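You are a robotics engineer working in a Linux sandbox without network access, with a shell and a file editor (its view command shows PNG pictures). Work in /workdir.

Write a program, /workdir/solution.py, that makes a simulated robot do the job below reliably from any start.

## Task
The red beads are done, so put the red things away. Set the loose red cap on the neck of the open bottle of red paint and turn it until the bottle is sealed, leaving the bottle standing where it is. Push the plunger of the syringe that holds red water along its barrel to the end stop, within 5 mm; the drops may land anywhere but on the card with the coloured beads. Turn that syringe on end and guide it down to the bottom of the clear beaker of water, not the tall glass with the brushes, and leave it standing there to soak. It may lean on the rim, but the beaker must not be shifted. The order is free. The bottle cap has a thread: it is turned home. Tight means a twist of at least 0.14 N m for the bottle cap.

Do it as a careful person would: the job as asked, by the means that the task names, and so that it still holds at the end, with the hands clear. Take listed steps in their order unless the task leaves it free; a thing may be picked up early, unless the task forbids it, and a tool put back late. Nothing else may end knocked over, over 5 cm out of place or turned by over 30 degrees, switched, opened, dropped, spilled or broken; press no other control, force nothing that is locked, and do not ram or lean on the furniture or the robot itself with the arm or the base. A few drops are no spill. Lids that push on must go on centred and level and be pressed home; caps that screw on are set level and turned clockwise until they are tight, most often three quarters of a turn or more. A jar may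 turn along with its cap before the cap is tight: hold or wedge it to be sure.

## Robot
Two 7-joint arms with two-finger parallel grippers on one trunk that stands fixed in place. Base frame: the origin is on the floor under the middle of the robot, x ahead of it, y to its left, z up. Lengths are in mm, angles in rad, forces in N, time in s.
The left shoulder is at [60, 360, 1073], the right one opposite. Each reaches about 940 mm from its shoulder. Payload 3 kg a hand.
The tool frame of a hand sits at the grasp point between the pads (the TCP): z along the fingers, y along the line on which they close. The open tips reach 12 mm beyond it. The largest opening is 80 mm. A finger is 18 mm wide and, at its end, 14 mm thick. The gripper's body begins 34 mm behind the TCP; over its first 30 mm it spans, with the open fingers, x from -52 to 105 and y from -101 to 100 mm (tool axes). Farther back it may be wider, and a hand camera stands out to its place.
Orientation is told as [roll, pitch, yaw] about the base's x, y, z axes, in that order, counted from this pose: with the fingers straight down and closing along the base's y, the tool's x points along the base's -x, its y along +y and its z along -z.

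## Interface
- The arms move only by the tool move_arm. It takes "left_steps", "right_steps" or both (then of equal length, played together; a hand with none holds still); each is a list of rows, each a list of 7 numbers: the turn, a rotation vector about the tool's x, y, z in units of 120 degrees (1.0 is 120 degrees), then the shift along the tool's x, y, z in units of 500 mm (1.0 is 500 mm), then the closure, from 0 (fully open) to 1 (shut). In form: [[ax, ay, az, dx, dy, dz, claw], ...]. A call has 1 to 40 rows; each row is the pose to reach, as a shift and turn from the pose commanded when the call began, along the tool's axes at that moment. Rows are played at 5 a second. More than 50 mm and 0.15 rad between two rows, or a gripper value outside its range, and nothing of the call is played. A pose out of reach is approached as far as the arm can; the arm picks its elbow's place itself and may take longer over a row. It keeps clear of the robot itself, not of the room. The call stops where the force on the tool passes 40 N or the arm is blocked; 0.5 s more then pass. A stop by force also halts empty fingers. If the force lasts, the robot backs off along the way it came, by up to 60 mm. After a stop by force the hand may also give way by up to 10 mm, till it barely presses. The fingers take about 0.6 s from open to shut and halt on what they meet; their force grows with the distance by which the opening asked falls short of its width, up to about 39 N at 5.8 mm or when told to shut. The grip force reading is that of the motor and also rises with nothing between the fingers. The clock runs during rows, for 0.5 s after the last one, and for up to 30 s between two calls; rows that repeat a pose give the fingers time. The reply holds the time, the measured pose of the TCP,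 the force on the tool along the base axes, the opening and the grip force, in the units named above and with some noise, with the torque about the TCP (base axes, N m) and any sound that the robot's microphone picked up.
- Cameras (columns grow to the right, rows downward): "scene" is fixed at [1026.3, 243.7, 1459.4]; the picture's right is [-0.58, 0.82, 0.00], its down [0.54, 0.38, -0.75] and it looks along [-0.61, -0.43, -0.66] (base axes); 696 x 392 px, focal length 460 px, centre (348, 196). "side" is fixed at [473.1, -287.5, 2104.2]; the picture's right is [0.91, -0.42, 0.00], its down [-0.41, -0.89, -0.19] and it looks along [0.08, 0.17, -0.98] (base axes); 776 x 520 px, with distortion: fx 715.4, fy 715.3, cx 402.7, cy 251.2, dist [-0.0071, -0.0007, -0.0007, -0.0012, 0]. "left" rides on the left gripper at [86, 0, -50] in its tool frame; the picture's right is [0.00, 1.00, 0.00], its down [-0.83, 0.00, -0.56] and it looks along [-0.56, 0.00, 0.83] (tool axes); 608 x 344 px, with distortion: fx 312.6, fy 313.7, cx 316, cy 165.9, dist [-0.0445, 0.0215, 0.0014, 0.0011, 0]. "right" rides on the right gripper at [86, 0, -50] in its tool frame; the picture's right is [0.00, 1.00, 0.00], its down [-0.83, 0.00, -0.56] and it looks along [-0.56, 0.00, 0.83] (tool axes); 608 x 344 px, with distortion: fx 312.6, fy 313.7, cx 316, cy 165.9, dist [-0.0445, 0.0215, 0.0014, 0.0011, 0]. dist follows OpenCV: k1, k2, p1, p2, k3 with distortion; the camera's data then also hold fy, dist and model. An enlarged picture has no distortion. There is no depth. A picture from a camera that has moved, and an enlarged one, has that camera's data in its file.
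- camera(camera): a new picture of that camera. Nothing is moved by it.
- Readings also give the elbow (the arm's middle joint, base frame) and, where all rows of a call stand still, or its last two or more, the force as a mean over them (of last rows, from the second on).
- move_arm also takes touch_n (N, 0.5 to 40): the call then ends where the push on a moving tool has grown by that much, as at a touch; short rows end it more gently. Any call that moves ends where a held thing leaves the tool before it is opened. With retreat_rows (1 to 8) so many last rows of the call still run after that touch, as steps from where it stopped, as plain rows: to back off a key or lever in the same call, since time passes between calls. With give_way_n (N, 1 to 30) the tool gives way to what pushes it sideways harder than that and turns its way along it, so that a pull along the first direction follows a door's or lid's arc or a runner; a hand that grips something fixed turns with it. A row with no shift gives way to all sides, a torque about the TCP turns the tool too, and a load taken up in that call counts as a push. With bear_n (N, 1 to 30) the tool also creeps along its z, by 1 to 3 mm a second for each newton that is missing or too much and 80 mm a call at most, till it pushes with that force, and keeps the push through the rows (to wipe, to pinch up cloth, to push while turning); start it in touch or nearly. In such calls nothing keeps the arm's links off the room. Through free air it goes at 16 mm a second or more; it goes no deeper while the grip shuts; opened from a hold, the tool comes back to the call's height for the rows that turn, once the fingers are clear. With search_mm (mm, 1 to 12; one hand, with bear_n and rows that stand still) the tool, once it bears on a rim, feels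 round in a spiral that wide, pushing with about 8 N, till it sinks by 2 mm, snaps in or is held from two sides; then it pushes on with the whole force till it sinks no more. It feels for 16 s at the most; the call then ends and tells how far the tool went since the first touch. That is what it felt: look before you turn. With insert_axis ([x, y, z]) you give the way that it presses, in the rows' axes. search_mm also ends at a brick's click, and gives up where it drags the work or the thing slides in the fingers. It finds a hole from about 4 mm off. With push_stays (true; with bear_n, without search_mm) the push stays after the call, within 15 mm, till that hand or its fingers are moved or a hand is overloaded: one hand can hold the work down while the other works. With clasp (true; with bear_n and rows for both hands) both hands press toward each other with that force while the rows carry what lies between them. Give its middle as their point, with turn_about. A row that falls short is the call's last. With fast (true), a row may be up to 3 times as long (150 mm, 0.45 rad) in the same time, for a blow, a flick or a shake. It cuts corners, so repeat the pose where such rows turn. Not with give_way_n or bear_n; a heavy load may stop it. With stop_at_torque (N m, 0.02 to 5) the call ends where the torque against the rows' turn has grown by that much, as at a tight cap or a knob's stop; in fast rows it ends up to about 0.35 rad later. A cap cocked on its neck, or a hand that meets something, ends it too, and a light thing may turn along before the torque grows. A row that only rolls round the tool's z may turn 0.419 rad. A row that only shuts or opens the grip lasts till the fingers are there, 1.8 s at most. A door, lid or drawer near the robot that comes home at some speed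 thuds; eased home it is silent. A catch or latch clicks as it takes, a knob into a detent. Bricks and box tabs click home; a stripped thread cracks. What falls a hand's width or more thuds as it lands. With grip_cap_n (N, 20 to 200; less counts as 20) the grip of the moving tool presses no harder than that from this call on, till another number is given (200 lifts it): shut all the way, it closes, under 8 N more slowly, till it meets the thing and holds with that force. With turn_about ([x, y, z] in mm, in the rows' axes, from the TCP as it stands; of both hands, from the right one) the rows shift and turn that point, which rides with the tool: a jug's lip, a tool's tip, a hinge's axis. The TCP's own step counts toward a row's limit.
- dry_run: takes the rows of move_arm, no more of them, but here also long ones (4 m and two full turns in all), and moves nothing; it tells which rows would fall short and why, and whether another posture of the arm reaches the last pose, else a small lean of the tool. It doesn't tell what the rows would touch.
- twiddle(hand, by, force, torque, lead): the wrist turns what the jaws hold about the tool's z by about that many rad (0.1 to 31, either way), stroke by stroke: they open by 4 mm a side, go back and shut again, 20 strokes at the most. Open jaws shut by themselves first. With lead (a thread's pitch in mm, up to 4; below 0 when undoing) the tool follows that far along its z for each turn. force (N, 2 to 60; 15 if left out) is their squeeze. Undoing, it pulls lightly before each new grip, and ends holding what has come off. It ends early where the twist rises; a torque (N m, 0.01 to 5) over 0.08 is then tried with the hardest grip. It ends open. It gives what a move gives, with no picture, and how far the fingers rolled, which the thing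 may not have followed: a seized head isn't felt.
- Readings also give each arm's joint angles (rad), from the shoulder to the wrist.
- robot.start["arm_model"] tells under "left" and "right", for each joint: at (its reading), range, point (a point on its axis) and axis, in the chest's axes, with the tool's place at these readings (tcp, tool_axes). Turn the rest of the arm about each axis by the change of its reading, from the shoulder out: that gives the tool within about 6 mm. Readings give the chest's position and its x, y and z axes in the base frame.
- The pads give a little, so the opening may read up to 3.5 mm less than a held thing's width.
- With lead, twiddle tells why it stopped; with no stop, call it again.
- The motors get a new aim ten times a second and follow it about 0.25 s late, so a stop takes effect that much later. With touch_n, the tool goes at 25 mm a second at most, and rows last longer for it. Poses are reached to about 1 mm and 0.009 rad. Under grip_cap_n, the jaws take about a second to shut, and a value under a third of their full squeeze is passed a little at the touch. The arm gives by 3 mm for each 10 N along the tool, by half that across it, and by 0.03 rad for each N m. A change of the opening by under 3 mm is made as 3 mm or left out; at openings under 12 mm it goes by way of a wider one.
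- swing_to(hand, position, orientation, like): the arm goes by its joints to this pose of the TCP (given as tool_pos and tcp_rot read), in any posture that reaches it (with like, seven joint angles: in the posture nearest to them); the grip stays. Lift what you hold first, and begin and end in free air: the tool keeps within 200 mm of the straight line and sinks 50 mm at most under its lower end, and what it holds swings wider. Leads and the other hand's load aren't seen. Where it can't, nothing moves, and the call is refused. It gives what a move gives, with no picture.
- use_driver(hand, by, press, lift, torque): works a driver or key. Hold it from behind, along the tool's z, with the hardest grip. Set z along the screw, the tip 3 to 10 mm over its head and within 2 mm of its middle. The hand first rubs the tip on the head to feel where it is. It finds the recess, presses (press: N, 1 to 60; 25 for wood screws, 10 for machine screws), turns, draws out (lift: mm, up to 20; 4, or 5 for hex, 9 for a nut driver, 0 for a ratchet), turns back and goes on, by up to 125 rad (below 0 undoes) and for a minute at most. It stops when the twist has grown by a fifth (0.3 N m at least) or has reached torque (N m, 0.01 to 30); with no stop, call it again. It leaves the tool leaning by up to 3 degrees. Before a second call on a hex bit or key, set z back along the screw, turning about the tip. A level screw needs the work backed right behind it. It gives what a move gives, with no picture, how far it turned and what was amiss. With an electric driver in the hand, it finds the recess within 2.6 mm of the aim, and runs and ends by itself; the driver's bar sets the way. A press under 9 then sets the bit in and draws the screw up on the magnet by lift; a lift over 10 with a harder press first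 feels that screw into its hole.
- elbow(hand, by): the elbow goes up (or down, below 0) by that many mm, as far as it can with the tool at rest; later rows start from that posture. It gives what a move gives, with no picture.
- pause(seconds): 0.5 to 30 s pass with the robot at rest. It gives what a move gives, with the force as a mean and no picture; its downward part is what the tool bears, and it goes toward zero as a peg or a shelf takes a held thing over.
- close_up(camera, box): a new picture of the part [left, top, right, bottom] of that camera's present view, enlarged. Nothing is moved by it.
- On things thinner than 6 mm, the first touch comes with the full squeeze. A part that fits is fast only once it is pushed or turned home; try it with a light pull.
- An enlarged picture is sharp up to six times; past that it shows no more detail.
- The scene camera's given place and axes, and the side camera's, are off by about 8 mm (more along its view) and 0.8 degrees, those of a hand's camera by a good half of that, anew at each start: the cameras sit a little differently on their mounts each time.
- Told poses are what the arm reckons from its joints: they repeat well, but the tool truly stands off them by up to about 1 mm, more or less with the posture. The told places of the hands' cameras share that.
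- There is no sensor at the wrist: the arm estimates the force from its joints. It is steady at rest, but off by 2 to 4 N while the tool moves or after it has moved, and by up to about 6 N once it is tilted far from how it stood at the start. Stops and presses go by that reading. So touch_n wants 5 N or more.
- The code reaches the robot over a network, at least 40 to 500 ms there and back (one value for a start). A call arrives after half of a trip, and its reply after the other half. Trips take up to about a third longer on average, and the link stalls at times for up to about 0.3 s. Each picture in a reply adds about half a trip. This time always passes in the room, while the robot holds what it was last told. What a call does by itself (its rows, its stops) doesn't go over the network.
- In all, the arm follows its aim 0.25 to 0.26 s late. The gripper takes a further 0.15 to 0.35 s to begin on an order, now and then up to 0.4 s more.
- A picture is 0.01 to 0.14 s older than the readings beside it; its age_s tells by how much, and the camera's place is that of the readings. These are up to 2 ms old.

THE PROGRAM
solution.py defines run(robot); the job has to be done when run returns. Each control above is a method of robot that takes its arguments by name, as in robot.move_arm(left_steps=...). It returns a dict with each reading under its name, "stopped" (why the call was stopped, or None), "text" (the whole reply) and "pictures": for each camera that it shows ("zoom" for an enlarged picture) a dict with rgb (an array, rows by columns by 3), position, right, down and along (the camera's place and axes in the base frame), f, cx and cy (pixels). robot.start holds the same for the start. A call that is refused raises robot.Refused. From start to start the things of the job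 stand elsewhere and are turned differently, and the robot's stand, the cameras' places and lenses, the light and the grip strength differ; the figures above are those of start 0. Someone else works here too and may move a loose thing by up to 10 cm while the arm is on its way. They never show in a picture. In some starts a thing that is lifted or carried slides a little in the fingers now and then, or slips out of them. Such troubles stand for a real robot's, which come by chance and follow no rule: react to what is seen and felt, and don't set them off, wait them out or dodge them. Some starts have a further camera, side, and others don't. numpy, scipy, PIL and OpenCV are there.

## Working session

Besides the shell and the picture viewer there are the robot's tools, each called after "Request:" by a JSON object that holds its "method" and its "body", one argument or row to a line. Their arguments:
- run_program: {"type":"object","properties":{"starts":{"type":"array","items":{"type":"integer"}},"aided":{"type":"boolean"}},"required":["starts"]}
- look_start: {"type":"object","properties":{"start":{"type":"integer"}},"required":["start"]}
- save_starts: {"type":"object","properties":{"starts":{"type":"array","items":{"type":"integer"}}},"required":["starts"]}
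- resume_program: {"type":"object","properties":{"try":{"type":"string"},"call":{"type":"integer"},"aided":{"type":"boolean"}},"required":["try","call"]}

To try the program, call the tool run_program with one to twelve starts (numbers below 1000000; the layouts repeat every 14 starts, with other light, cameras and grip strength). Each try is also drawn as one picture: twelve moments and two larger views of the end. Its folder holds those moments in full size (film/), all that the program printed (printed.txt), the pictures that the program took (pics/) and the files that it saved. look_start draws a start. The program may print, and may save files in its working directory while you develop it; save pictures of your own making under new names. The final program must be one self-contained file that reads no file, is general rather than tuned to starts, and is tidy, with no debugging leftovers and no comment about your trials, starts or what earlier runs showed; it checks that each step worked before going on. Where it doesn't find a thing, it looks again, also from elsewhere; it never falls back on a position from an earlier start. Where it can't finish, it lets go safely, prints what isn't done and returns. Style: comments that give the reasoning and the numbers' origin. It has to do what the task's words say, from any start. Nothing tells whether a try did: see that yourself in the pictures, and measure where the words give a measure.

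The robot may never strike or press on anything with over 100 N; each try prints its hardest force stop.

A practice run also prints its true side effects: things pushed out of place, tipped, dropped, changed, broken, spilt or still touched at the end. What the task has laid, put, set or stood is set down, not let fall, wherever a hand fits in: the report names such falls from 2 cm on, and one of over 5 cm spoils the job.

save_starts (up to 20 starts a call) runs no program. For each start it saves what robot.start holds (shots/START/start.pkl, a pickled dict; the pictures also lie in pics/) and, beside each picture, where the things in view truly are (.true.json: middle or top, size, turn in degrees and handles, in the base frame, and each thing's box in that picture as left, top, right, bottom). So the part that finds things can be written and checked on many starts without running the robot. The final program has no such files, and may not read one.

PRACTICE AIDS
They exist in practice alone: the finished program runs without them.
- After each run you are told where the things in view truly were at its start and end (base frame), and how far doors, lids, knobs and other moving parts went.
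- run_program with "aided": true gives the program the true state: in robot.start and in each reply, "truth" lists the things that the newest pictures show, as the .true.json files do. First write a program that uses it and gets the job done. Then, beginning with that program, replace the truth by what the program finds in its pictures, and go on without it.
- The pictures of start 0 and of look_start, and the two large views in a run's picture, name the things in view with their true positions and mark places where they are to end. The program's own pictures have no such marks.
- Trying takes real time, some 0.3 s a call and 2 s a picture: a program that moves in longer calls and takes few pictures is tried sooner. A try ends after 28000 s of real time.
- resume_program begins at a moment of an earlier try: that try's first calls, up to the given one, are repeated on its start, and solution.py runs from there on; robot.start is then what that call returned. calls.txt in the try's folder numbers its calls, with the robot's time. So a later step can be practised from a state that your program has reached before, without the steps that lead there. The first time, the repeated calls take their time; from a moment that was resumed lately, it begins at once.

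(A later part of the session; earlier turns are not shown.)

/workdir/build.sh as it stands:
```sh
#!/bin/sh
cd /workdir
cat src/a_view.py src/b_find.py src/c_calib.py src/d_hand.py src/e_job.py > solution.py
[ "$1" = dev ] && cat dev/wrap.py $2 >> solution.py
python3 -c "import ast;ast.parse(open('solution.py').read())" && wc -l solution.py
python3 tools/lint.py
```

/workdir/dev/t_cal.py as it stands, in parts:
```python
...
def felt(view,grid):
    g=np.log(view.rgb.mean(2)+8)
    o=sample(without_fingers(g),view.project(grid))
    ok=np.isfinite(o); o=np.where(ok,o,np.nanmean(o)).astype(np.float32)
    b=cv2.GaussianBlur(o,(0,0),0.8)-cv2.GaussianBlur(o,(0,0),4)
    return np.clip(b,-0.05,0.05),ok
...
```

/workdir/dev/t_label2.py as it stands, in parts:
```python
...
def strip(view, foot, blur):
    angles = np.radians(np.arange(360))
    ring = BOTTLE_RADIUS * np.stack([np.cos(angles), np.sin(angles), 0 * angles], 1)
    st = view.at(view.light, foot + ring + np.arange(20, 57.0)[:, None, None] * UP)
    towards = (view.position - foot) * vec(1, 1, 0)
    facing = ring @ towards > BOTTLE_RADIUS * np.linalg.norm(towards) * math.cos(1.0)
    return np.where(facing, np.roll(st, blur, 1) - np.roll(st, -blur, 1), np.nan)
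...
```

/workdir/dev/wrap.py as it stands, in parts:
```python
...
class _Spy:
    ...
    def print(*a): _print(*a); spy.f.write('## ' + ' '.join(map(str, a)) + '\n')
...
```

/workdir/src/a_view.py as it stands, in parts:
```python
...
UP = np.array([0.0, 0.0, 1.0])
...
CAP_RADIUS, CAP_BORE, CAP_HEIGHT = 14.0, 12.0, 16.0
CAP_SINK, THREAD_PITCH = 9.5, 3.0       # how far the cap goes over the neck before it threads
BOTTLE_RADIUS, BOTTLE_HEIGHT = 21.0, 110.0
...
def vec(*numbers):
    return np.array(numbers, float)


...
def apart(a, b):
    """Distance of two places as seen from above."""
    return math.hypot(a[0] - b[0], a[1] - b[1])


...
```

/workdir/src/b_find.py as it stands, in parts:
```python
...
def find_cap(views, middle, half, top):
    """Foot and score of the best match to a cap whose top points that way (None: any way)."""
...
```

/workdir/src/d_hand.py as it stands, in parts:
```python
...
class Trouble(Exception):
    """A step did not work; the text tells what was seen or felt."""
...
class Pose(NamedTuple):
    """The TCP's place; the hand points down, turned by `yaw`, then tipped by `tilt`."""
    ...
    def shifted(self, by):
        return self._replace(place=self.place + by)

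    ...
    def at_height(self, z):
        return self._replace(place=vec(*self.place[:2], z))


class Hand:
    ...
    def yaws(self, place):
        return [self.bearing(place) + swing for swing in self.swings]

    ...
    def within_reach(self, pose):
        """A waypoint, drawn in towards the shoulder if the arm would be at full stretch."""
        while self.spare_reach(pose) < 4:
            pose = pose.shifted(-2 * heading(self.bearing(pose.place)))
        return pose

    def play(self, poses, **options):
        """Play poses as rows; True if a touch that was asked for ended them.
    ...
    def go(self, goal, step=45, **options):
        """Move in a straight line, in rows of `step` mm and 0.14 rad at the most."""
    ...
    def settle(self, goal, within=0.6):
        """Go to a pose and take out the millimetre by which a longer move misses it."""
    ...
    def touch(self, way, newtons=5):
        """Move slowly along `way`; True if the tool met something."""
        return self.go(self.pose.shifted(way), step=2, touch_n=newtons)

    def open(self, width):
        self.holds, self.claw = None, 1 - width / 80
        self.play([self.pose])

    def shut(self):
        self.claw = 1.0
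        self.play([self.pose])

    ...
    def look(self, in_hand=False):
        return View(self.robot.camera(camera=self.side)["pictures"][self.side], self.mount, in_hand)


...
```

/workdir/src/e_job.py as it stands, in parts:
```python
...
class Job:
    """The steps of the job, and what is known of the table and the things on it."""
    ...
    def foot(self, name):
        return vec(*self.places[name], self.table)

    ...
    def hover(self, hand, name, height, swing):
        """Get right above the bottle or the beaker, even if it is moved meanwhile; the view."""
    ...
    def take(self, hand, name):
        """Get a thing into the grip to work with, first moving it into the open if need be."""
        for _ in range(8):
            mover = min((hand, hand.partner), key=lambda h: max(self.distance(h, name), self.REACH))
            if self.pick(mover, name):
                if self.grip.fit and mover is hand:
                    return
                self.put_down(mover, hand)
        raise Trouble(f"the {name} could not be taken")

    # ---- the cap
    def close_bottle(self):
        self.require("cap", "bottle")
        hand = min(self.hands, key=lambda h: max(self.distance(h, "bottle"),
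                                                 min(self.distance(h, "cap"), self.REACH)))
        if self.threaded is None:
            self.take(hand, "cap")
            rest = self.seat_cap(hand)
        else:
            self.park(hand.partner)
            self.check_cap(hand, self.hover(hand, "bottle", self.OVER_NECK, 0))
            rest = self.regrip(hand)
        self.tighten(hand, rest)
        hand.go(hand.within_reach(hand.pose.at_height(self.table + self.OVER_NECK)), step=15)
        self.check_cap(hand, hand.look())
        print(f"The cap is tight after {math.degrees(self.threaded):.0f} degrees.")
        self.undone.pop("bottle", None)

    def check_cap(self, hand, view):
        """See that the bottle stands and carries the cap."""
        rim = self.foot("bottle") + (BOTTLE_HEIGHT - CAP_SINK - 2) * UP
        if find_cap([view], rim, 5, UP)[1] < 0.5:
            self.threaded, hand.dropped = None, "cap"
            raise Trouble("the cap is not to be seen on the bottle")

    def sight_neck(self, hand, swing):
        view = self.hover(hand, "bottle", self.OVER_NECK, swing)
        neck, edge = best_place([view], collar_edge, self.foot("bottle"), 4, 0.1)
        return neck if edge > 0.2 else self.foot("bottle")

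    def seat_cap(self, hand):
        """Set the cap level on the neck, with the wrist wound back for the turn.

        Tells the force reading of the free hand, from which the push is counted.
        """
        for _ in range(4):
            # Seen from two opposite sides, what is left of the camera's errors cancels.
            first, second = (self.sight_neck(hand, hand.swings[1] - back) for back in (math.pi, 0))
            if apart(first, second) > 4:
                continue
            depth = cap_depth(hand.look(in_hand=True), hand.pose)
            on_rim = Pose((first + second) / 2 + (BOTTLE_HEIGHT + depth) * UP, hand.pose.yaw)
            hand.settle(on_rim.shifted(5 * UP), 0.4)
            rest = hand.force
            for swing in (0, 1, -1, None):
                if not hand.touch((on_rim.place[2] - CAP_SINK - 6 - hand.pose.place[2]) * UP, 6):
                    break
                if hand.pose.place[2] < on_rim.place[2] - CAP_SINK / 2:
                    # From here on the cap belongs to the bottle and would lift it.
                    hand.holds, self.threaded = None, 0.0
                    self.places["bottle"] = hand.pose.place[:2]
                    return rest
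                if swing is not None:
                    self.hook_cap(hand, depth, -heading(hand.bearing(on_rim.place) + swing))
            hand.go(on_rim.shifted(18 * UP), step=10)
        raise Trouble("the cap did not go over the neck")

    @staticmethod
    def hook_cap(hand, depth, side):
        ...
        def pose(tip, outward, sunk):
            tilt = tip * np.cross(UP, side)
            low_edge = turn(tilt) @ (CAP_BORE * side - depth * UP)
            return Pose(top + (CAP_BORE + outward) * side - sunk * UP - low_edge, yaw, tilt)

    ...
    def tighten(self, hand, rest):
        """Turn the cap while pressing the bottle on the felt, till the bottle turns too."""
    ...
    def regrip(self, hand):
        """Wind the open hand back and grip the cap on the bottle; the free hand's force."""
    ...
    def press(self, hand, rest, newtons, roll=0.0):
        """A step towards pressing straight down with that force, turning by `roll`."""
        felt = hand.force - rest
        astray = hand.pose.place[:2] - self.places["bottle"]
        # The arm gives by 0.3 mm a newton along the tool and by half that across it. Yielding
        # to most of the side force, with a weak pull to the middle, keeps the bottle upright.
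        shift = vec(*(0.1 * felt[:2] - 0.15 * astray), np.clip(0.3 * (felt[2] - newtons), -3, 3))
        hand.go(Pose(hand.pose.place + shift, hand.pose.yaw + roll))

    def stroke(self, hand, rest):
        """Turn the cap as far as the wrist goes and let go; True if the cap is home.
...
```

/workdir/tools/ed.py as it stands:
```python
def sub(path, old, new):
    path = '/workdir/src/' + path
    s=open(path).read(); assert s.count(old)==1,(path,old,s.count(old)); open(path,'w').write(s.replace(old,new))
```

```bash
cd /workdir && sed -n 124,129p runs/019_start30/calls.txt | cut -c1-100; cat > dev/x_wob.py <<'E'
def _run(robot):
    job = Job(robot); hand = job.hands[1]; hand.claw = 1 - 46/80
    def watch(tag, n=4):
        o = []
        for _ in range(n):
            robot.pause(seconds=0.7); robot.camera(camera='right')
            o.append(robot.T['cap'][:2] + (robot.T['bot'][3], robot.T['cap'][4]))
        print(tag, str(o).replace(', ', ','))
        return np.mean(o, 0)
    watch('start')
    base = vec(789.5, -106.5, 873)
    yaw = hand.pose.yaw
    hand.settle(Pose(base, yaw))
    hand.open(32); watch('narrow', 3)
    hand.open(46); m = watch('wide')
    for d in ((2, 0), (0, 2), (1.5, 1.5), (3, 0), (2.5, -2.5), (1, 1), (4, 2)):
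        base = vec(m[0], m[1], 873)
        hand.settle(Pose(base, yaw)); hand.shut()
        hand.touch(-4 * UP, 5); hand.go(hand.pose.shifted(-1 * UP))
        hand.go(hand.pose.shifted(vec(*d, 0))); watch(f'held {d} {hand.pose.place}', 1)
        hand.open(46); m = watch('  free')
        if m[3] > 0.5:
            hand.settle(Pose(vec(m[0], m[1], 873), yaw))
            hand.open(32); hand.open(32); hand.open(46); m = watch('  damped')
E
./build.sh dev dev/x_wob.py
```

```text
124 159.7 s move_arm
125 161.5 s move_arm
126 163.0 s move_arm
127 163.3 s camera
128 164.8 s move_arm
129 168.8 s move_arm
1315 solution.py
undefined set() set() unused set() long [210, 218, 232, 336, 573, 719, 867, 888, 1021, 1123, 1141]
```

Request:
{"method": "resume_program", "body": {
  "try": "runs/019_start30",
  "call": 127,
  "aided": true
}}

```text
start 30: the program ran to its end; ended at 323 s after 142 calls; force stops 0; side effects: none; picture: runs/020_start30/film.png
truly, at the start (base frame, mm): bottle of red watercolour middle [789.0, -104.0, 815.0], turned 125.0 degrees; blue-hub syringe plunger middle [700.0, -94.0, 767.0], slid to 30.6 (shut 0.0, open 53.0); blue-hub syringe middle [700.0, -156.0, 765.0], turned 0.0 degrees; lab beaker middle [729.0, 98.0, 807.0], turned -41.0 degrees; bottle cap middle [620.0, -250.0, 768.0], turned -90.0 degrees; green-hub syringe plunger middle [817.0, -376.0, 766.0], slid to -0.0 (shut 0.0, open 53.0); green-hub syringe middle [819.0, -344.0, 765.0], turned 176.0 degrees; yellow-hub syringe middle [855.0, -349.0, 765.0], turned -177.0 degrees; yellow-hub syringe plunger middle [858.0, -406.0, 767.0], slid to 25.5 (shut 0.0, open 53.0); needle guard middle [853.0, -310.0, 765.0], turned -177.0 degrees; needle guard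 middle [822.0, -519.0, 763.0], turned -20.0 degrees
truly, at the end (base frame, mm): bottle of red watercolour middle [801.0, -101.0, 815.0], turned 174.0 degrees; blue-hub syringe plunger middle [700.0, -94.0, 767.0], slid to 30.6 (shut 0.0, open 53.0); blue-hub syringe middle [700.0, -156.0, 765.0], turned 0.0 degrees; lab beaker middle [729.0, 98.0, 807.0], turned -41.0 degrees; bottle cap middle [801.0, -101.0, 866.0], turned -91.0 degrees; scalloped card middle [942.0, -15.0, 761.0], turned -115.0 degrees; needle guard middle [853.0, -310.0, 765.0], turned -177.0 degrees; green-hub syringe middle [819.0, -344.0, 765.0], turned 176.0 degrees; yellow-hub syringe middle [855.0, -349.0, 765.0], turned -177.0 degrees; green-hub syringe plunger middle [817.0, -376.0, 766.0], slid to -0.0 (shut 0.0, open 53.0); blank scalloped card middle [952.0, -346.0, 761.0], turned 70.0 degrees; stacked paper cup middle [983.0, 140.0, 785.0], turned 34.0 degrees; stacked paper cup middle [980.0, 145.0, 786.0], turned 66.0 degrees; stacked paper cup middle [977.0, 149.0, 787.0], turned -140.0 degrees; stacked paper cup middle [974.0, 154.0, 787.0], turned -155.0 degrees; stacked paper cup middle [971.0, 158.0, 788.0], turned 19.0 degrees
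truly, parts that move: blue-hub syringe plunger slides from 0 (shut) to 53 (open) mm: 30.6 at the start, 30.6 to 30.6 on the way, 30.6 at the end; green-hub syringe plunger slides from 0 (shut) to 53 (open) mm: -0 at the start, -0 to -0 on the way, -0 at the end; yellow-hub syringe plunger slides from 0 (shut) to 53 (open) mm: 25.5 at the start, 25.5 to 25.5 on the way, 25.5 at the end
start [(786,-110,131,2),(787,-110,140,2),(785,-108,149,2),(792,-109,159,2)]
narrow [(790,-104,174,0),(790,-104,174,0),(790,-104,174,0)]
wide [(790,-104,174,0),(790,-104,174,0),(790,-104,174,0),(790,-104,174,0)]
held (2, 0) [ 791.7 -103.6  873.3] [(792,-104,174,0)]
  free [(792,-104,174,0),(792,-104,174,0),(792,-104,174,0),(792,-104,174,0)]
held (0, 2) [ 792.  -102.7  873.2] [(792,-103,174,0)]
  free [(792,-103,174,0),(792,-103,174,0),(792,-103,174,0),(792,-103,174,0)]
held (1.5, 1.5) [ 793.8 -101.5  872.5] [(794,-102,174,1)]
  free [(793,-102,174,0),(793,-102,174,0),(793,-102,174,0),(793,-102,174,0)]
held (3, 0) [ 795.1 -101.8  872.5] [(795,-102,174,0)]
  free [(795,-102,174,0),(795,-102,174,0),(795,-102,174,0),(795,-102,174,0)]
held (2.5, -2.5) [ 796.6 -104.4  872.8] [(797,-104,174,0)]
  free [(797,-104,174,0),(797,-104,174,0),(797,-104,174,0),(797,-104,174,0)]
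held (1, 1) [ 797.6 -102.5  873. ] [(797,-102,174,0)]
  free [(797,-102,174,0),(797,-102,174,0),(797,-102,174,0),(797,-102,174,0)]
held (4, 2) [ 801.1 -100.3  872.8] [(801,-100,174,0)]
  free [(801,-101,174,0),(801,-101,174,0),(801,-101,174,0),(801,-101,174,0)]
```

```bash
cd /workdir && PYTHONPATH=tools python3 - <<'E'
from ed import sub
j='e_job.py'
sub(j,'''            self.check_cap(hand, self.hover(hand, "bottle", self.OVER_NECK, 0))
            rest = self.regrip(hand)
        self.tighten(hand, rest)
        hand.go(hand.within_reach(hand.pose.at_height(self.table + self.OVER_NECK)), step=15)
        self.check_cap(hand, hand.look())
        print(f"The cap is tight after {math.degrees(self.threaded):.0f} degrees.")
        self.undone.pop("bottle", None)

    def check_cap(self, hand, view):
        """See that the bottle stands and carries the cap."""
        rim = self.foot("bottle") + (BOTTLE_HEIGHT - CAP_SINK - 2) * UP
        if find_cap([view], rim, 5, UP)[1] < 0.5:
            self.threaded, hand.dropped = None, "cap"
            raise Trouble("the cap is not to be seen on the bottle")
''','''            self.hover(hand, "bottle", self.OVER_NECK, 0)
            self.sight_top(hand)
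            rest = self.regrip(hand)
        self.tighten(hand, rest)
        self.leave_bottle(hand)
        print(f"The cap is tight after {math.degrees(self.threaded):.0f} degrees.")
        del self.undone["bottle"]

    def sight_top(self, hand):
        """The place of the cap on the bottle, seen from just above."""
        rim = self.foot("bottle") + (BOTTLE_HEIGHT - CAP_SINK - 2) * UP
        for _ in range(3):
            place, score = find_cap([hand.look(in_hand=True)], rim, 8, UP)
            if score > 0.5:
                return place
            hand.go(hand.pose._replace(yaw=hand.pose.yaw + math.copysign(
                0.9, np.mean(hand.yaws(rim)) - hand.pose.yaw)))
        self.threaded, hand.dropped = None, "cap"
        raise Trouble("the cap is not to be seen on the bottle")

    def leave_bottle(self, hand):
        """Lift the open hand off and see that the capped bottle stands still."""
        round_cap = hand.pose
        for _ in range(3):
            hand.go(hand.within_reach(round_cap.at_height(self.table + self.OVER_NECK)), step=15)
            tops = [self.sight_top(hand) for _ in range(3)]
            if all(apart(*pair) < 1 for pair in combinations(tops, 2)):
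                return
            hand.go(round_cap, step=15)
            self.ease_off(hand)

    def ease_off(self, hand):
        """Let go of the cap by way of a narrow gap.

        A bottle that is left a degree off its upright rolls round on its rim and wanders;
        between pads 1.5 mm away it comes to rest.
        """
        hand.open(2 * CAP_RADIUS + 3)
        hand.play([hand.pose] * 7)
        hand.open(self.JAWS["cap"][0])
''')
sub(j,'''        # The arm gives by 0.3 mm a newton along the tool and by half that across it. Yielding
        # to most of the side force, with a weak pull to the middle, keeps the bottle upright.
        shift = vec(*(0.1 * felt[:2] - 0.15 * astray), np.clip(0.3 * (felt[2] - newtons), -3, 3))
''','''        # The arm gives by 0.3 mm a newton along the tool and by half that across it. Yielding
        # to most of the side force, with a weak pull to the middle, keeps the bottle upright.
        # As the load comes off, the side force that is read is only the joints' friction.
        aside = 0.1 * felt[:2] - 0.15 * astray if newtons else -0.5 * astray
        shift = vec(*aside, np.clip(0.3 * (felt[2] - newtons), -3, 4))
''')
sub(j,'''        for _ in range(8):
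            if (hand.force - rest)[2] > 3:
                self.press(hand, rest, 0)
        if turn_back:
            hand.go(hand.pose._replace(yaw=hand.pose.yaw + turn_back))
        hand.open(self.JAWS["cap"][0])
        self.places["bottle"] = hand.pose.place[:2]
''','''        self.places["bottle"] = hand.pose.place[:2]
        for _ in range(10):
            if (hand.force - rest)[2] > 3:
                self.press(hand, rest, 0)
        if turn_back:
            hand.go(Pose(vec(*self.places["bottle"], hand.pose.place[2]), hand.pose.yaw + turn_back))
        self.ease_off(hand)
''')
E
cat > tools/ev.py <<'E'
# verdict from the log of aided runs
import re,sys,glob,math
for r in sys.argv[1:]:
    T={};first={};seat=None;rel=None;acc=0;last=None;hooks=0;slides=[];wob=0;ev=[]
    for l in open(r+'/log.txt'):
        if l.startswith('##'):
            ev.append(l[3:].strip().replace('The cap is tight after','cap').replace('The plunger meets its stop','plu').replace(' mm from where it is due.','').replace(' degrees.','')); continue
        w=l.split()[2]
        for k,v in re.findall(r' (cap|bot|syr|plu|bea)\(([^)]*)\)',l):
            v=[float(x) for x in v.split(',') if x]
            if k!='plu' and k in T and math.hypot(v[0]-T[k][0],v[1]-T[k][1])>12 and abs(v[2]-T[k][2])<2 and (k in('bot','bea') or v[2]<775): ev.append(f"[{k} moved {T[k][:2]}->{v[:2]} at {l.split()[0]} {w.split('>',1)[-1]}]")
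            T[k]=v; first.setdefault(k,v)
        hooks+='hook_cap' in w
        if 'ease_off' in w and 'leave' in w: wob+=1
        if 'stroke' in w or ('seat_cap>touch' in w):
            x=T['cap'][3]-T['bot'][3]
            if last is not None and 'stroke' in w: acc-=(x-last+180)%360-180
            last=x
    b=T['bot']
    print(r[5:],'rel',acc,'hooks',hooks,'damp',wob//3,'bot d',round(math.hypot(b[0]-first['bot'][0],b[1]-first['bot'][1])),'turn',(b[3]-first['bot'][3]+180)%360-180,'tilt',b[4],'plu',T['plu'],'syr z',T['syr'][2],'bea d',round(math.hypot(T['bea'][0]-first['bea'][0],T['bea'][1]-first['bea'][1])),'|',' '.join(ev))
E
python3 tools/ev.py runs/019*; cat dev/x_side.py; ./build.sh dev
```

```text
019_start10 rel 260.0 hooks 1 damp 0 bot d 3 turn 7.0 tilt 0.0 plu [0.1] syr z 818.0 bea d 0 | offset [1.1 1.7 0. ] cap 249 plu -0.2
019_start21 rel 261.0 hooks 1 damp 0 bot d 3 turn 1.0 tilt 0.0 plu [0.5] syr z 818.0 bea d 0 | offset [-1.7  1.1  0. ] cap 262 plu +0.9
019_start27 rel 261.0 hooks 1 damp 0 bot d 4 turn -7.0 tilt 0.0 plu [-0.0] syr z 818.0 bea d 0 | offset [2.  0.3 0. ] Trouble: the cap is not to be seen on the bottle. Trouble: the cap is not to be seen. plu +0.2 Not done: the bottle is not sealed.
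019_start30 rel 260.0 hooks 1 damp 0 bot d 30 turn 123.0 tilt 2.0 plu [0.1] syr z 818.0 bea d 0 | offset [ 1.4 -1.5  0. ] Trouble: the cap is not to be seen on the bottle. Trouble: the cap is not to be seen. plu +1.6 [bot moved [803.0, -111.0]->[813.0, -118.0] at 257 stand_in_beaker] Not done: the bottle is not sealed.

def _run(robot):
    job = Job(robot); hand = job.hands[1]; job.table = 759.5
    hand.claw = 1 - 46 / 80
    c = vec(575, -252, 759.5)
    for yaw in ():
        job.travel(hand, Pose(c + 140 * UP, yaw)); hand.look()
        hand.go(Pose(c + 60 * UP, yaw)); hand.look()
    # true clearance of the leaning hand
    hand.open(30)
    for lean in (0, 0.3, 0.45, 0.6, 0.75, -0.5, -0.7, -0.85, -1.0, -1.15):
        p = Pose(vec(690, -300, 860), 0.0, -lean * heading(math.pi / 2))
        job.travel(hand, p)
        hand.go(p.at_height(759.5 + 22 + max(0, 75 * (abs(lean) - 0.35) * (lean > 0) + 35 * (abs(lean) - 0.6) * (lean < 0))), step=15)
        t = hand.touch(-60 * UP, 6)
        print(lean, t, round(hand.pose.place[2] - 759.5, 1), round(max(12 * math.cos(lean) + 9 * abs(math.sin(lean)), (106 if lean > 0 else 53) * abs(math.sin(lean)) - 34 * math.cos(lean)), 1))
    job.park(hand)
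1319 solution.py
undefined set() set() unused set() long [210, 218, 232, 336, 573, 719, 867, 888, 1047, 1131, 1151, 1169]
```

Request:
{"method": "run_program", "body": {
  "starts": [31,32,33,34,35,36,37,38,39,40,41,42],
  "aided": true
}}

```text
start 31: the program ran to its end; ended at 212 s after 173 calls; force stops 0; side effects: none; picture: runs/021_start31/film.png
truly, at the start (base frame, mm): bottle of red watercolour middle [550.0, -338.0, 815.0], turned -95.0 degrees; blue-hub syringe plunger middle [650.0, -44.0, 767.0], slid to 30.6 (shut 0.0, open 53.0); blue-hub syringe middle [650.0, -106.0, 765.0], turned 0.0 degrees; lab beaker middle [637.0, 237.0, 807.0], turned -156.0 degrees; bottle cap middle [570.0, -200.0, 768.0], turned -90.0 degrees
truly, at the end (base frame, mm): bottle of red watercolour middle [548.0, -338.0, 815.0], turned -98.0 degrees; blue-hub syringe plunger middle [651.0, 256.0, 849.0], slid to 0.2 (shut 0.0, open 53.0); blue-hub syringe middle [646.0, 250.0, 818.0], turned -11.0 degrees; lab beaker middle [637.0, 237.0, 807.0], turned -156.0 degrees; bottle cap middle [548.0, -338.0, 866.0], turned -174.0 degrees
truly, parts that move: blue-hub syringe plunger slides from 0 (shut) to 53 (open) mm: 30.6 at the start, -0 to 30.6 on the way, 0.2 at the end; green-hub syringe plunger slides from 0 (shut) to 53 (open) mm: -0 at the start, -0 to -0 on the way, -0 at the end; yellow-hub syringe plunger slides from 0 (shut) to 53 (open) mm: 25.5 at the start, 25.5 to 25.5 on the way, 25.5 at the end
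The cap is tight after 265 degrees.
The plunger meets its stop +0.3 mm from where it is due.

start 32: the program ran to its end; ended at 188 s after 179 calls; force stops 0; side effects: none; picture: runs/021_start32/film.png
truly, at the start (base frame, mm): bottle of red watercolour middle [790.0, -318.0, 815.0], turned 109.0 degrees; blue-hub syringe plunger middle [750.0, 6.0, 767.0], slid to 30.6 (shut 0.0, open 53.0); blue-hub syringe middle [750.0, -56.0, 765.0], turned 0.0 degrees; lab beaker middle [772.0, 360.0, 807.0], turned -81.0 degrees; bottle cap middle [670.0, -150.0, 768.0], turned -90.0 degrees
truly, at the end (base frame, mm): bottle of red watercolour middle [790.0, -319.0, 815.0], turned 106.0 degrees; blue-hub syringe plunger middle [759.0, 367.0, 840.0], slid to 0.1 (shut 0.0, open 53.0); blue-hub syringe middle [773.0, 359.0, 812.0], turned 79.0 degrees; lab beaker middle [772.0, 360.0, 807.0], turned -81.0 degrees; bottle cap middle [790.0, -319.0, 866.0], turned -168.0 degrees
truly, parts that move: blue-hub syringe plunger slides from 0 (shut) to 53 (open) mm: 30.6 at the start, -0 to 30.6 on the way, 0.1 at the end; green-hub syringe plunger slides from 0 (shut) to 53 (open) mm: -0 at the start, -0 to -0 on the way, -0 at the end; yellow-hub syringe plunger slides from 0 (shut) to 53 (open) mm: 25.5 at the start, 25.5 to 25.5 on the way, 25.5 at the end
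The cap is tight after 266 degrees.
The plunger meets its stop +1.4 mm from where it is due.

start 33: the program ran to its end; ended at 235 s after 183 calls; force stops 0; side effects: none; picture: runs/021_start33/film.png
truly, at the start (base frame, mm): bottle of red watercolour middle [724.0, -438.0, 815.0], turned 120.0 degrees; blue-hub syringe plunger middle [700.0, -44.0, 767.0], slid to 30.6 (shut 0.0, open 53.0); blue-hub syringe middle [700.0, -106.0, 765.0], turned 0.0 degrees; lab beaker middle [563.0, 18.0, 807.0], turned 94.0 degrees; bottle cap middle [620.0, -200.0, 768.0], turned -90.0 degrees; green-hub syringe plunger middle [817.0, -326.0, 766.0], slid to -0.0 (shut 0.0, open 53.0); green-hub syringe middle [819.0, -294.0, 765.0], turned 176.0 degrees; needle guard middle [822.0, -469.0, 763.0], turned -20.0 degrees; yellow-hub syringe plunger middle [858.0, -356.0, 767.0], slid to 25.5 (shut 0.0, open 53.0); yellow-hub syringe middle [855.0, -299.0, 765.0], turned -177.0 degrees; needle guard middle [853.0, -260.0, 765.0], turned -177.0 degrees
truly, at the end (base frame, mm): bottle of red watercolour middle [724.0, -439.0, 815.0], turned 120.0 degrees; blue-hub syringe plunger middle [585.0, 9.0, 848.0], slid to 0.1 (shut 0.0, open 53.0); blue-hub syringe middle [577.0, 13.0, 818.0], turned -31.0 degrees; lab beaker middle [563.0, 18.0, 807.0], turned 94.0 degrees; bottle cap middle [724.0, -439.0, 866.0], turned -174.0 degrees
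truly, parts that move: blue-hub syringe plunger slides from 0 (shut) to 53 (open) mm: 30.6 at the start, -0 to 30.6 on the way, 0.1 at the end; green-hub syringe plunger slides from 0 (shut) to 53 (open) mm: -0 at the start, -0 to -0 on the way, -0 at the end; yellow-hub syringe plunger slides from 0 (shut) to 53 (open) mm: 25.5 at the start, 25.5 to 25.5 on the way, 25.5 at the end
The cap is tight after 262 degrees.
The plunger meets its stop +0.2 mm from where it is due.

start 34: the program ran to its end; ended at 215 s after 178 calls; force stops 0; side effects: none; picture: runs/021_start34/film.png
truly, at the start (base frame, mm): bottle of red watercolour middle [785.0, -408.0, 815.0], turned -171.0 degrees; blue-hub syringe plunger middle [750.0, -44.0, 767.0], slid to 30.6 (shut 0.0, open 53.0); blue-hub syringe middle [750.0, -106.0, 765.0], turned 0.0 degrees; lab beaker middle [798.0, 225.0, 807.0], turned 148.0 degrees; bottle cap middle [670.0, -200.0, 768.0], turned -90.0 degrees
truly, at the end (base frame, mm): bottle of red watercolour middle [781.0, -410.0, 815.0], turned -174.0 degrees; blue-hub syringe plunger middle [820.0, 212.0, 847.0], slid to -0.0 (shut 0.0, open 53.0); blue-hub syringe middle [811.0, 217.0, 817.0], turned -11.0 degrees; lab beaker middle [799.0, 225.0, 807.0], turned 148.0 degrees; bottle cap middle [781.0, -410.0, 866.0], turned -171.0 degrees
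truly, parts that move: blue-hub syringe plunger slides from 0 (shut) to 53 (open) mm: 30.6 at the start, -0 to 30.6 on the way, -0 at the end; green-hub syringe plunger slides from 0 (shut) to 53 (open) mm: -0 at the start, -0 to -0 on the way, -0 at the end; yellow-hub syringe plunger slides from 0 (shut) to 53 (open) mm: 25.5 at the start, 25.5 to 25.5 on the way, 25.5 at the end
The cap is tight after 263 degrees.
The plunger meets its stop -0.3 mm from where it is due.

start 35: the program ran to its end; ended at 293 s after 227 calls; force stops 1, the hardest at 40 N; side effects: none; picture: runs/021_start35/film.png
truly, at the start (base frame, mm): bottle of red watercolour middle [563.0, -3.0, 815.0], turned 153.0 degrees; blue-hub syringe plunger middle [700.0, 6.0, 767.0], slid to 30.6 (shut 0.0, open 53.0); blue-hub syringe middle [700.0, -56.0, 765.0], turned 0.0 degrees; lab beaker middle [645.0, 124.0, 807.0], turned 66.0 degrees; bottle cap middle [620.0, -150.0, 768.0], turned -90.0 degrees; green-hub syringe plunger middle [817.0, -276.0, 766.0], slid to -0.0 (shut 0.0, open 53.0); green-hub syringe middle [819.0, -244.0, 765.0], turned 176.0 degrees; needle guard middle [822.0, -419.0, 763.0], turned -20.0 degrees; yellow-hub syringe plunger middle [858.0, -306.0, 767.0], slid to 25.5 (shut 0.0, open 53.0)
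truly, at the end (base frame, mm): bottle of red watercolour middle [563.0, -1.0, 815.0], turned 150.0 degrees; blue-hub syringe plunger middle [671.0, 129.0, 848.0], slid to 0.6 (shut 0.0, open 53.0); blue-hub syringe middle [661.0, 126.0, 817.0], turned -21.0 degrees; lab beaker middle [645.0, 124.0, 807.0], turned 66.0 degrees
truly, parts that move: blue-hub syringe plunger slides from 0 (shut) to 53 (open) mm: 30.6 at the start, -0 to 30.6 on the way, 0.6 at the end; green-hub syringe plunger slides from 0 (shut) to 53 (open) mm: -0 at the start, -0 to -0 on the way, -0 at the end; yellow-hub syringe plunger slides from 0 (shut) to 53 (open) mm: 25.5 at the start, 25.5 to 25.5 on the way, 25.5 at the end
The cap is tight after 264 degrees.
The plunger meets its stop +0.9 mm from where it is due.

start 36: the program ran to its end; ended at 900 s after 562 calls; force stops 0; side effects: none; picture: runs/021_start36/film.png
truly, at the start (base frame, mm): bottle of red watercolour middle [701.0, -327.0, 815.0], turned -67.0 degrees; blue-hub syringe plunger middle [700.0, -94.0, 767.0], slid to 30.6 (shut 0.0, open 53.0); blue-hub syringe middle [700.0, -156.0, 765.0], turned 0.0 degrees; lab beaker middle [665.0, 218.0, 807.0], turned -66.0 degrees; bottle cap middle [620.0, -250.0, 768.0], turned -90.0 degrees
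truly, at the end (base frame, mm): bottle of red watercolour middle [701.0, -327.0, 815.0], turned -67.0 degrees; blue-hub syringe plunger middle [626.0, 1.0, 766.0], slid to -0.0 (shut 0.0, open 53.0); blue-hub syringe middle [627.0, -30.0, 765.0], turned 0.0 degrees; lab beaker middle [665.0, 218.0, 807.0], turned -66.0 degrees; bottle cap middle [624.0, -498.0, 768.0], turned -63.0 degrees
truly, parts that move: blue-hub syringe plunger slides from 0 (shut) to 53 (open) mm: 30.6 at the start, -0 to 30.6 on the way, -0 at the end; green-hub syringe plunger slides from 0 (shut) to 53 (open) mm: -0 at the start, -0 to -0 on the way, -0 at the end; yellow-hub syringe plunger slides from 0 (shut) to 53 (open) mm: 25.5 at the start, 25.5 to 25.5 on the way, 25.5 at the end
Trouble: the cap did not go over the neck.
Trouble: the cap did not go over the neck.
Trouble: the cap did not go over the neck.
Trouble: the cap did not go over the neck.
Trouble: the cap did not go over the neck.
Trouble: the cap did not go over the neck.
Trouble: the fingers missed the plunger.
Trouble: the plunger sticks 4 mm before its stop.
Trouble: the fingers missed the plunger.
Trouble: the fingers missed the plunger.
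Trouble: the fingers missed the plunger.
Trouble: the fingers missed the plunger.
Not done: the bottle is not sealed.
Not done: the plunger is not at its stop.
Not done: the syringe does not stand in the beaker.

start 37: the program ran to its end; ended at 255 s after 219 calls; force stops 0; side effects: none; picture: runs/021_start37/film.png
truly, at the start (base frame, mm): bottle of red watercolour middle [640.0, -289.0, 815.0], turned -30.0 degrees; blue-hub syringe plunger middle [650.0, -94.0, 767.0], slid to 30.6 (shut 0.0, open 53.0); blue-hub syringe middle [650.0, -156.0, 765.0], turned 0.0 degrees; lab beaker middle [616.0, 133.0, 807.0], turned -80.0 degrees; bottle cap middle [570.0, -250.0, 768.0], turned -90.0 degrees; green-hub syringe middle [769.0, -344.0, 765.0], turned 176.0 degrees; green-hub syringe plunger middle [767.0, -376.0, 766.0], slid to -0.0 (shut 0.0, open 53.0); needle guard middle [803.0, -310.0, 765.0], turned -177.0 degrees; yellow-hub syringe middle [805.0, -349.0, 765.0], turned -177.0 degrees; yellow-hub syringe plunger middle [808.0, -406.0, 767.0], slid to 25.5 (shut 0.0, open 53.0)
truly, at the end (base frame, mm): bottle of red watercolour middle [641.0, -288.0, 815.0], turned -28.0 degrees; blue-hub syringe plunger middle [639.0, 123.0, 847.0], slid to 0.3 (shut 0.0, open 53.0); blue-hub syringe middle [629.0, 127.0, 817.0], turned -21.0 degrees; lab beaker middle [616.0, 133.0, 807.0], turned -80.0 degrees; bottle cap middle [641.0, -288.0, 866.0], turned -156.0 degrees
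truly, parts that move: blue-hub syringe plunger slides from 0 (shut) to 53 (open) mm: 30.6 at the start, -0 to 30.6 on the way, 0.3 at the end; green-hub syringe plunger slides from 0 (shut) to 53 (open) mm: -0 at the start, -0 to -0 on the way, -0 at the end; yellow-hub syringe plunger slides from 0 (shut) to 53 (open) mm: 25.5 at the start, 25.5 to 25.5 on the way, 25.5 at the end
The cap is tight after 262 degrees.
The plunger meets its stop +1.2 mm from where it is due.

start 38: the program ran to its end; ended at 214 s after 179 calls; force stops 0; side effects: none; picture: runs/021_start38/film.png
truly, at the start (base frame, mm): bottle of red watercolour middle [837.0, -151.0, 815.0], turned 1.0 degrees; blue-hub syringe plunger middle [650.0, -44.0, 767.0], slid to 30.6 (shut 0.0, open 53.0); blue-hub syringe middle [650.0, -106.0, 765.0], turned 0.0 degrees; lab beaker middle [600.0, 356.0, 807.0], turned 94.0 degrees; bottle cap middle [570.0, -200.0, 768.0], turned -90.0 degrees; green-hub syringe middle [769.0, -294.0, 765.0], turned 176.0 degrees; green-hub syringe plunger middle [767.0, -326.0, 766.0], slid to -0.0 (shut 0.0, open 53.0); needle guard middle [803.0, -260.0, 765.0], turned -177.0 degrees; yellow-hub syringe middle [805.0, -299.0, 765.0], turned -177.0 degrees; yellow-hub syringe plunger middle [808.0, -356.0, 767.0], slid to 25.5 (shut 0.0, open 53.0); needle guard middle [772.0, -469.0, 763.0], turned -20.0 degrees
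truly, at the end (base frame, mm): bottle of red watercolour middle [839.0, -150.0, 815.0], turned -12.0 degrees; blue-hub syringe plunger middle [623.0, 364.0, 848.0], slid to 0.3 (shut 0.0, open 53.0); blue-hub syringe middle [615.0, 361.0, 818.0], turned -1.0 degrees; lab beaker middle [600.0, 356.0, 807.0], turned 94.0 degrees
truly, parts that move: blue-hub syringe plunger slides from 0 (shut) to 53 (open) mm: 30.6 at the start, -0 to 30.6 on the way, 0.3 at the end; green-hub syringe plunger slides from 0 (shut) to 53 (open) mm: -0 at the start, -0 to -0 on the way, -0 at the end; yellow-hub syringe plunger slides from 0 (shut) to 53 (open) mm: 25.5 at the start, 25.5 to 25.5 on the way, 25.5 at the end
The cap is tight after 274 degrees.
The plunger meets its stop +0.3 mm from where it is due.

start 39: the program ran to its end; ended at 230 s after 183 calls; force stops 0; side effects: none; picture: runs/021_start39/film.png
truly, at the start (base frame, mm): bottle of red watercolour middle [598.0, -390.0, 815.0], turned -78.0 degrees; blue-hub syringe plunger middle [700.0, -44.0, 767.0], slid to 30.6 (shut 0.0, open 53.0); blue-hub syringe middle [700.0, -106.0, 765.0], turned 0.0 degrees; lab beaker middle [582.0, 118.0, 807.0], turned -20.0 degrees; bottle cap middle [620.0, -200.0, 768.0], turned -90.0 degrees; green-hub syringe plunger middle [817.0, -326.0, 766.0], slid to -0.0 (shut 0.0, open 53.0)
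truly, at the end (base frame, mm): bottle of red watercolour middle [598.0, -390.0, 815.0], turned -81.0 degrees; blue-hub syringe plunger middle [608.0, 116.0, 849.0], slid to 0.1 (shut 0.0, open 53.0); blue-hub syringe middle [600.0, 116.0, 818.0], turned -11.0 degrees; lab beaker middle [582.0, 118.0, 807.0], turned -20.0 degrees; bottle cap middle [598.0, -390.0, 866.0], turned -172.0 degrees
truly, parts that move: blue-hub syringe plunger slides from 0 (shut) to 53 (open) mm: 30.6 at the start, -0 to 30.6 on the way, 0.1 at the end; green-hub syringe plunger slides from 0 (shut) to 53 (open) mm: -0 at the start, -0 to -0 on the way, -0 at the end; yellow-hub syringe plunger slides from 0 (shut) to 53 (open) mm: 25.5 at the start, 25.5 to 25.5 on the way, 25.5 at the end
The cap is tight after 264 degrees.
The plunger meets its stop -0.5 mm from where it is due.

start 40: the program ran to its end; ended at 219 s after 173 calls; force stops 0; side effects: none; picture: runs/021_start40/film.png
truly, at the start (base frame, mm): bottle of red watercolour middle [660.0, -435.0, 815.0], turned -143.0 degrees; blue-hub syringe plunger middle [650.0, -94.0, 767.0], slid to 30.6 (shut 0.0, open 53.0); blue-hub syringe middle [650.0, -156.0, 765.0], turned 0.0 degrees; lab beaker middle [556.0, 6.0, 807.0], turned -141.0 degrees; bottle cap middle [570.0, -250.0, 768.0], turned -90.0 degrees
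truly, at the end (base frame, mm): bottle of red watercolour middle [660.0, -434.0, 815.0], turned -146.0 degrees; blue-hub syringe plunger middle [569.0, 26.0, 849.0], slid to 0.0 (shut 0.0, open 53.0); blue-hub syringe middle [564.0, 19.0, 818.0], turned -36.0 degrees; lab beaker middle [556.0, 6.0, 807.0], turned -141.0 degrees; bottle cap middle [660.0, -434.0, 866.0], turned -173.0 degrees
truly, parts that move: blue-hub syringe plunger slides from 0 (shut) to 53 (open) mm: 30.6 at the start, -0 to 30.6 on the way, 0 at the end; green-hub syringe plunger slides from 0 (shut) to 53 (open) mm: -0 at the start, -0 to -0 on the way, -0 at the end; yellow-hub syringe plunger slides from 0 (shut) to 53 (open) mm: 25.5 at the start, 25.5 to 25.5 on the way, 25.5 at the end
The cap is tight after 265 degrees.
The plunger meets its stop -0.4 mm from where it is due.

start 41: the program ran to its end; ended at 230 s after 182 calls; force stops 0; side effects: none; picture: runs/021_start41/film.png
truly, at the start (base frame, mm): bottle of red watercolour middle [744.0, 23.0, 815.0], turned 41.0 degrees; blue-hub syringe plunger middle [650.0, -44.0, 767.0], slid to 30.6 (shut 0.0, open 53.0); blue-hub syringe middle [650.0, -106.0, 765.0], turned 0.0 degrees; lab beaker middle [570.0, 130.0, 807.0], turned 26.0 degrees; bottle cap middle [570.0, -200.0, 768.0], turned -90.0 degrees; innermost cup of the lying stack middle [915.0, 217.0, 790.0], turned -148.0 degrees; stacked paper cup middle [918.0, 213.0, 789.0], turned 40.0 degrees; stacked paper cup middle [921.0, 208.0, 788.0], turned 19.0 degrees; stacked paper cup middle [924.0, 204.0, 787.0], turned -155.0 degrees; cocktail stick middle [879.0, 401.0, 761.0], turned 10.0 degrees; stacked paper cup middle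 [927.0, 199.0, 787.0], turned -140.0 degrees
truly, at the end (base frame, mm): bottle of red watercolour middle [741.0, 26.0, 815.0], turned 42.0 degrees; blue-hub syringe plunger middle [586.0, 152.0, 849.0], slid to 0.1 (shut 0.0, open 53.0); blue-hub syringe middle [581.0, 145.0, 818.0], turned -23.0 degrees; lab beaker middle [570.0, 130.0, 807.0], turned 26.0 degrees
truly, parts that move: blue-hub syringe plunger slides from 0 (shut) to 53 (open) mm: 30.6 at the start, -0 to 30.6 on the way, 0.1 at the end; green-hub syringe plunger slides from 0 (shut) to 53 (open) mm: -0 at the start, -0 to -0 on the way, -0 at the end; yellow-hub syringe plunger slides from 0 (shut) to 53 (open) mm: 25.5 at the start, 25.5 to 25.5 on the way, 25.5 at the end
The cap is tight after 259 degrees.
The plunger meets its stop -0.2 mm from where it is due.

start 42: the program ran to its end; ended at 188 s after 177 calls; force stops 0; side effects: none; picture: runs/021_start42/film.png
truly, at the start (base frame, mm): bottle of red watercolour middle [626.0, -417.0, 815.0], turned 133.0 degrees; blue-hub syringe plunger middle [750.0, -44.0, 767.0], slid to 30.6 (shut 0.0, open 53.0); blue-hub syringe middle [750.0, -106.0, 765.0], turned 0.0 degrees; lab beaker middle [688.0, 85.0, 807.0], turned 160.0 degrees; bottle cap middle [670.0, -200.0, 768.0], turned -90.0 degrees; green-hub syringe plunger middle [867.0, -326.0, 766.0], slid to -0.0 (shut 0.0, open 53.0); green-hub syringe middle [869.0, -294.0, 765.0], turned 176.0 degrees
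truly, at the end (base frame, mm): bottle of red watercolour middle [628.0, -418.0, 815.0], turned 128.0 degrees; blue-hub syringe plunger middle [706.0, 71.0, 848.0], slid to 0.1 (shut 0.0, open 53.0); blue-hub syringe middle [699.0, 77.0, 818.0], turned -28.0 degrees; lab beaker middle [688.0, 85.0, 807.0], turned 160.0 degrees; bottle cap middle [628.0, -418.0, 866.0], turned -171.0 degrees
truly, parts that move: blue-hub syringe plunger slides from 0 (shut) to 53 (open) mm: 30.6 at the start, -0 to 30.6 on the way, 0.1 at the end; green-hub syringe plunger slides from 0 (shut) to 53 (open) mm: -0 at the start, -0 to -0 on the way, -0 at the end; yellow-hub syringe plunger slides from 0 (shut) to 53 (open) mm: 25.5 at the start, 25.5 to 25.5 on the way, 25.5 at the end
The cap is tight after 265 degrees.
The plunger meets its stop +1.5 mm from where it is due.
```

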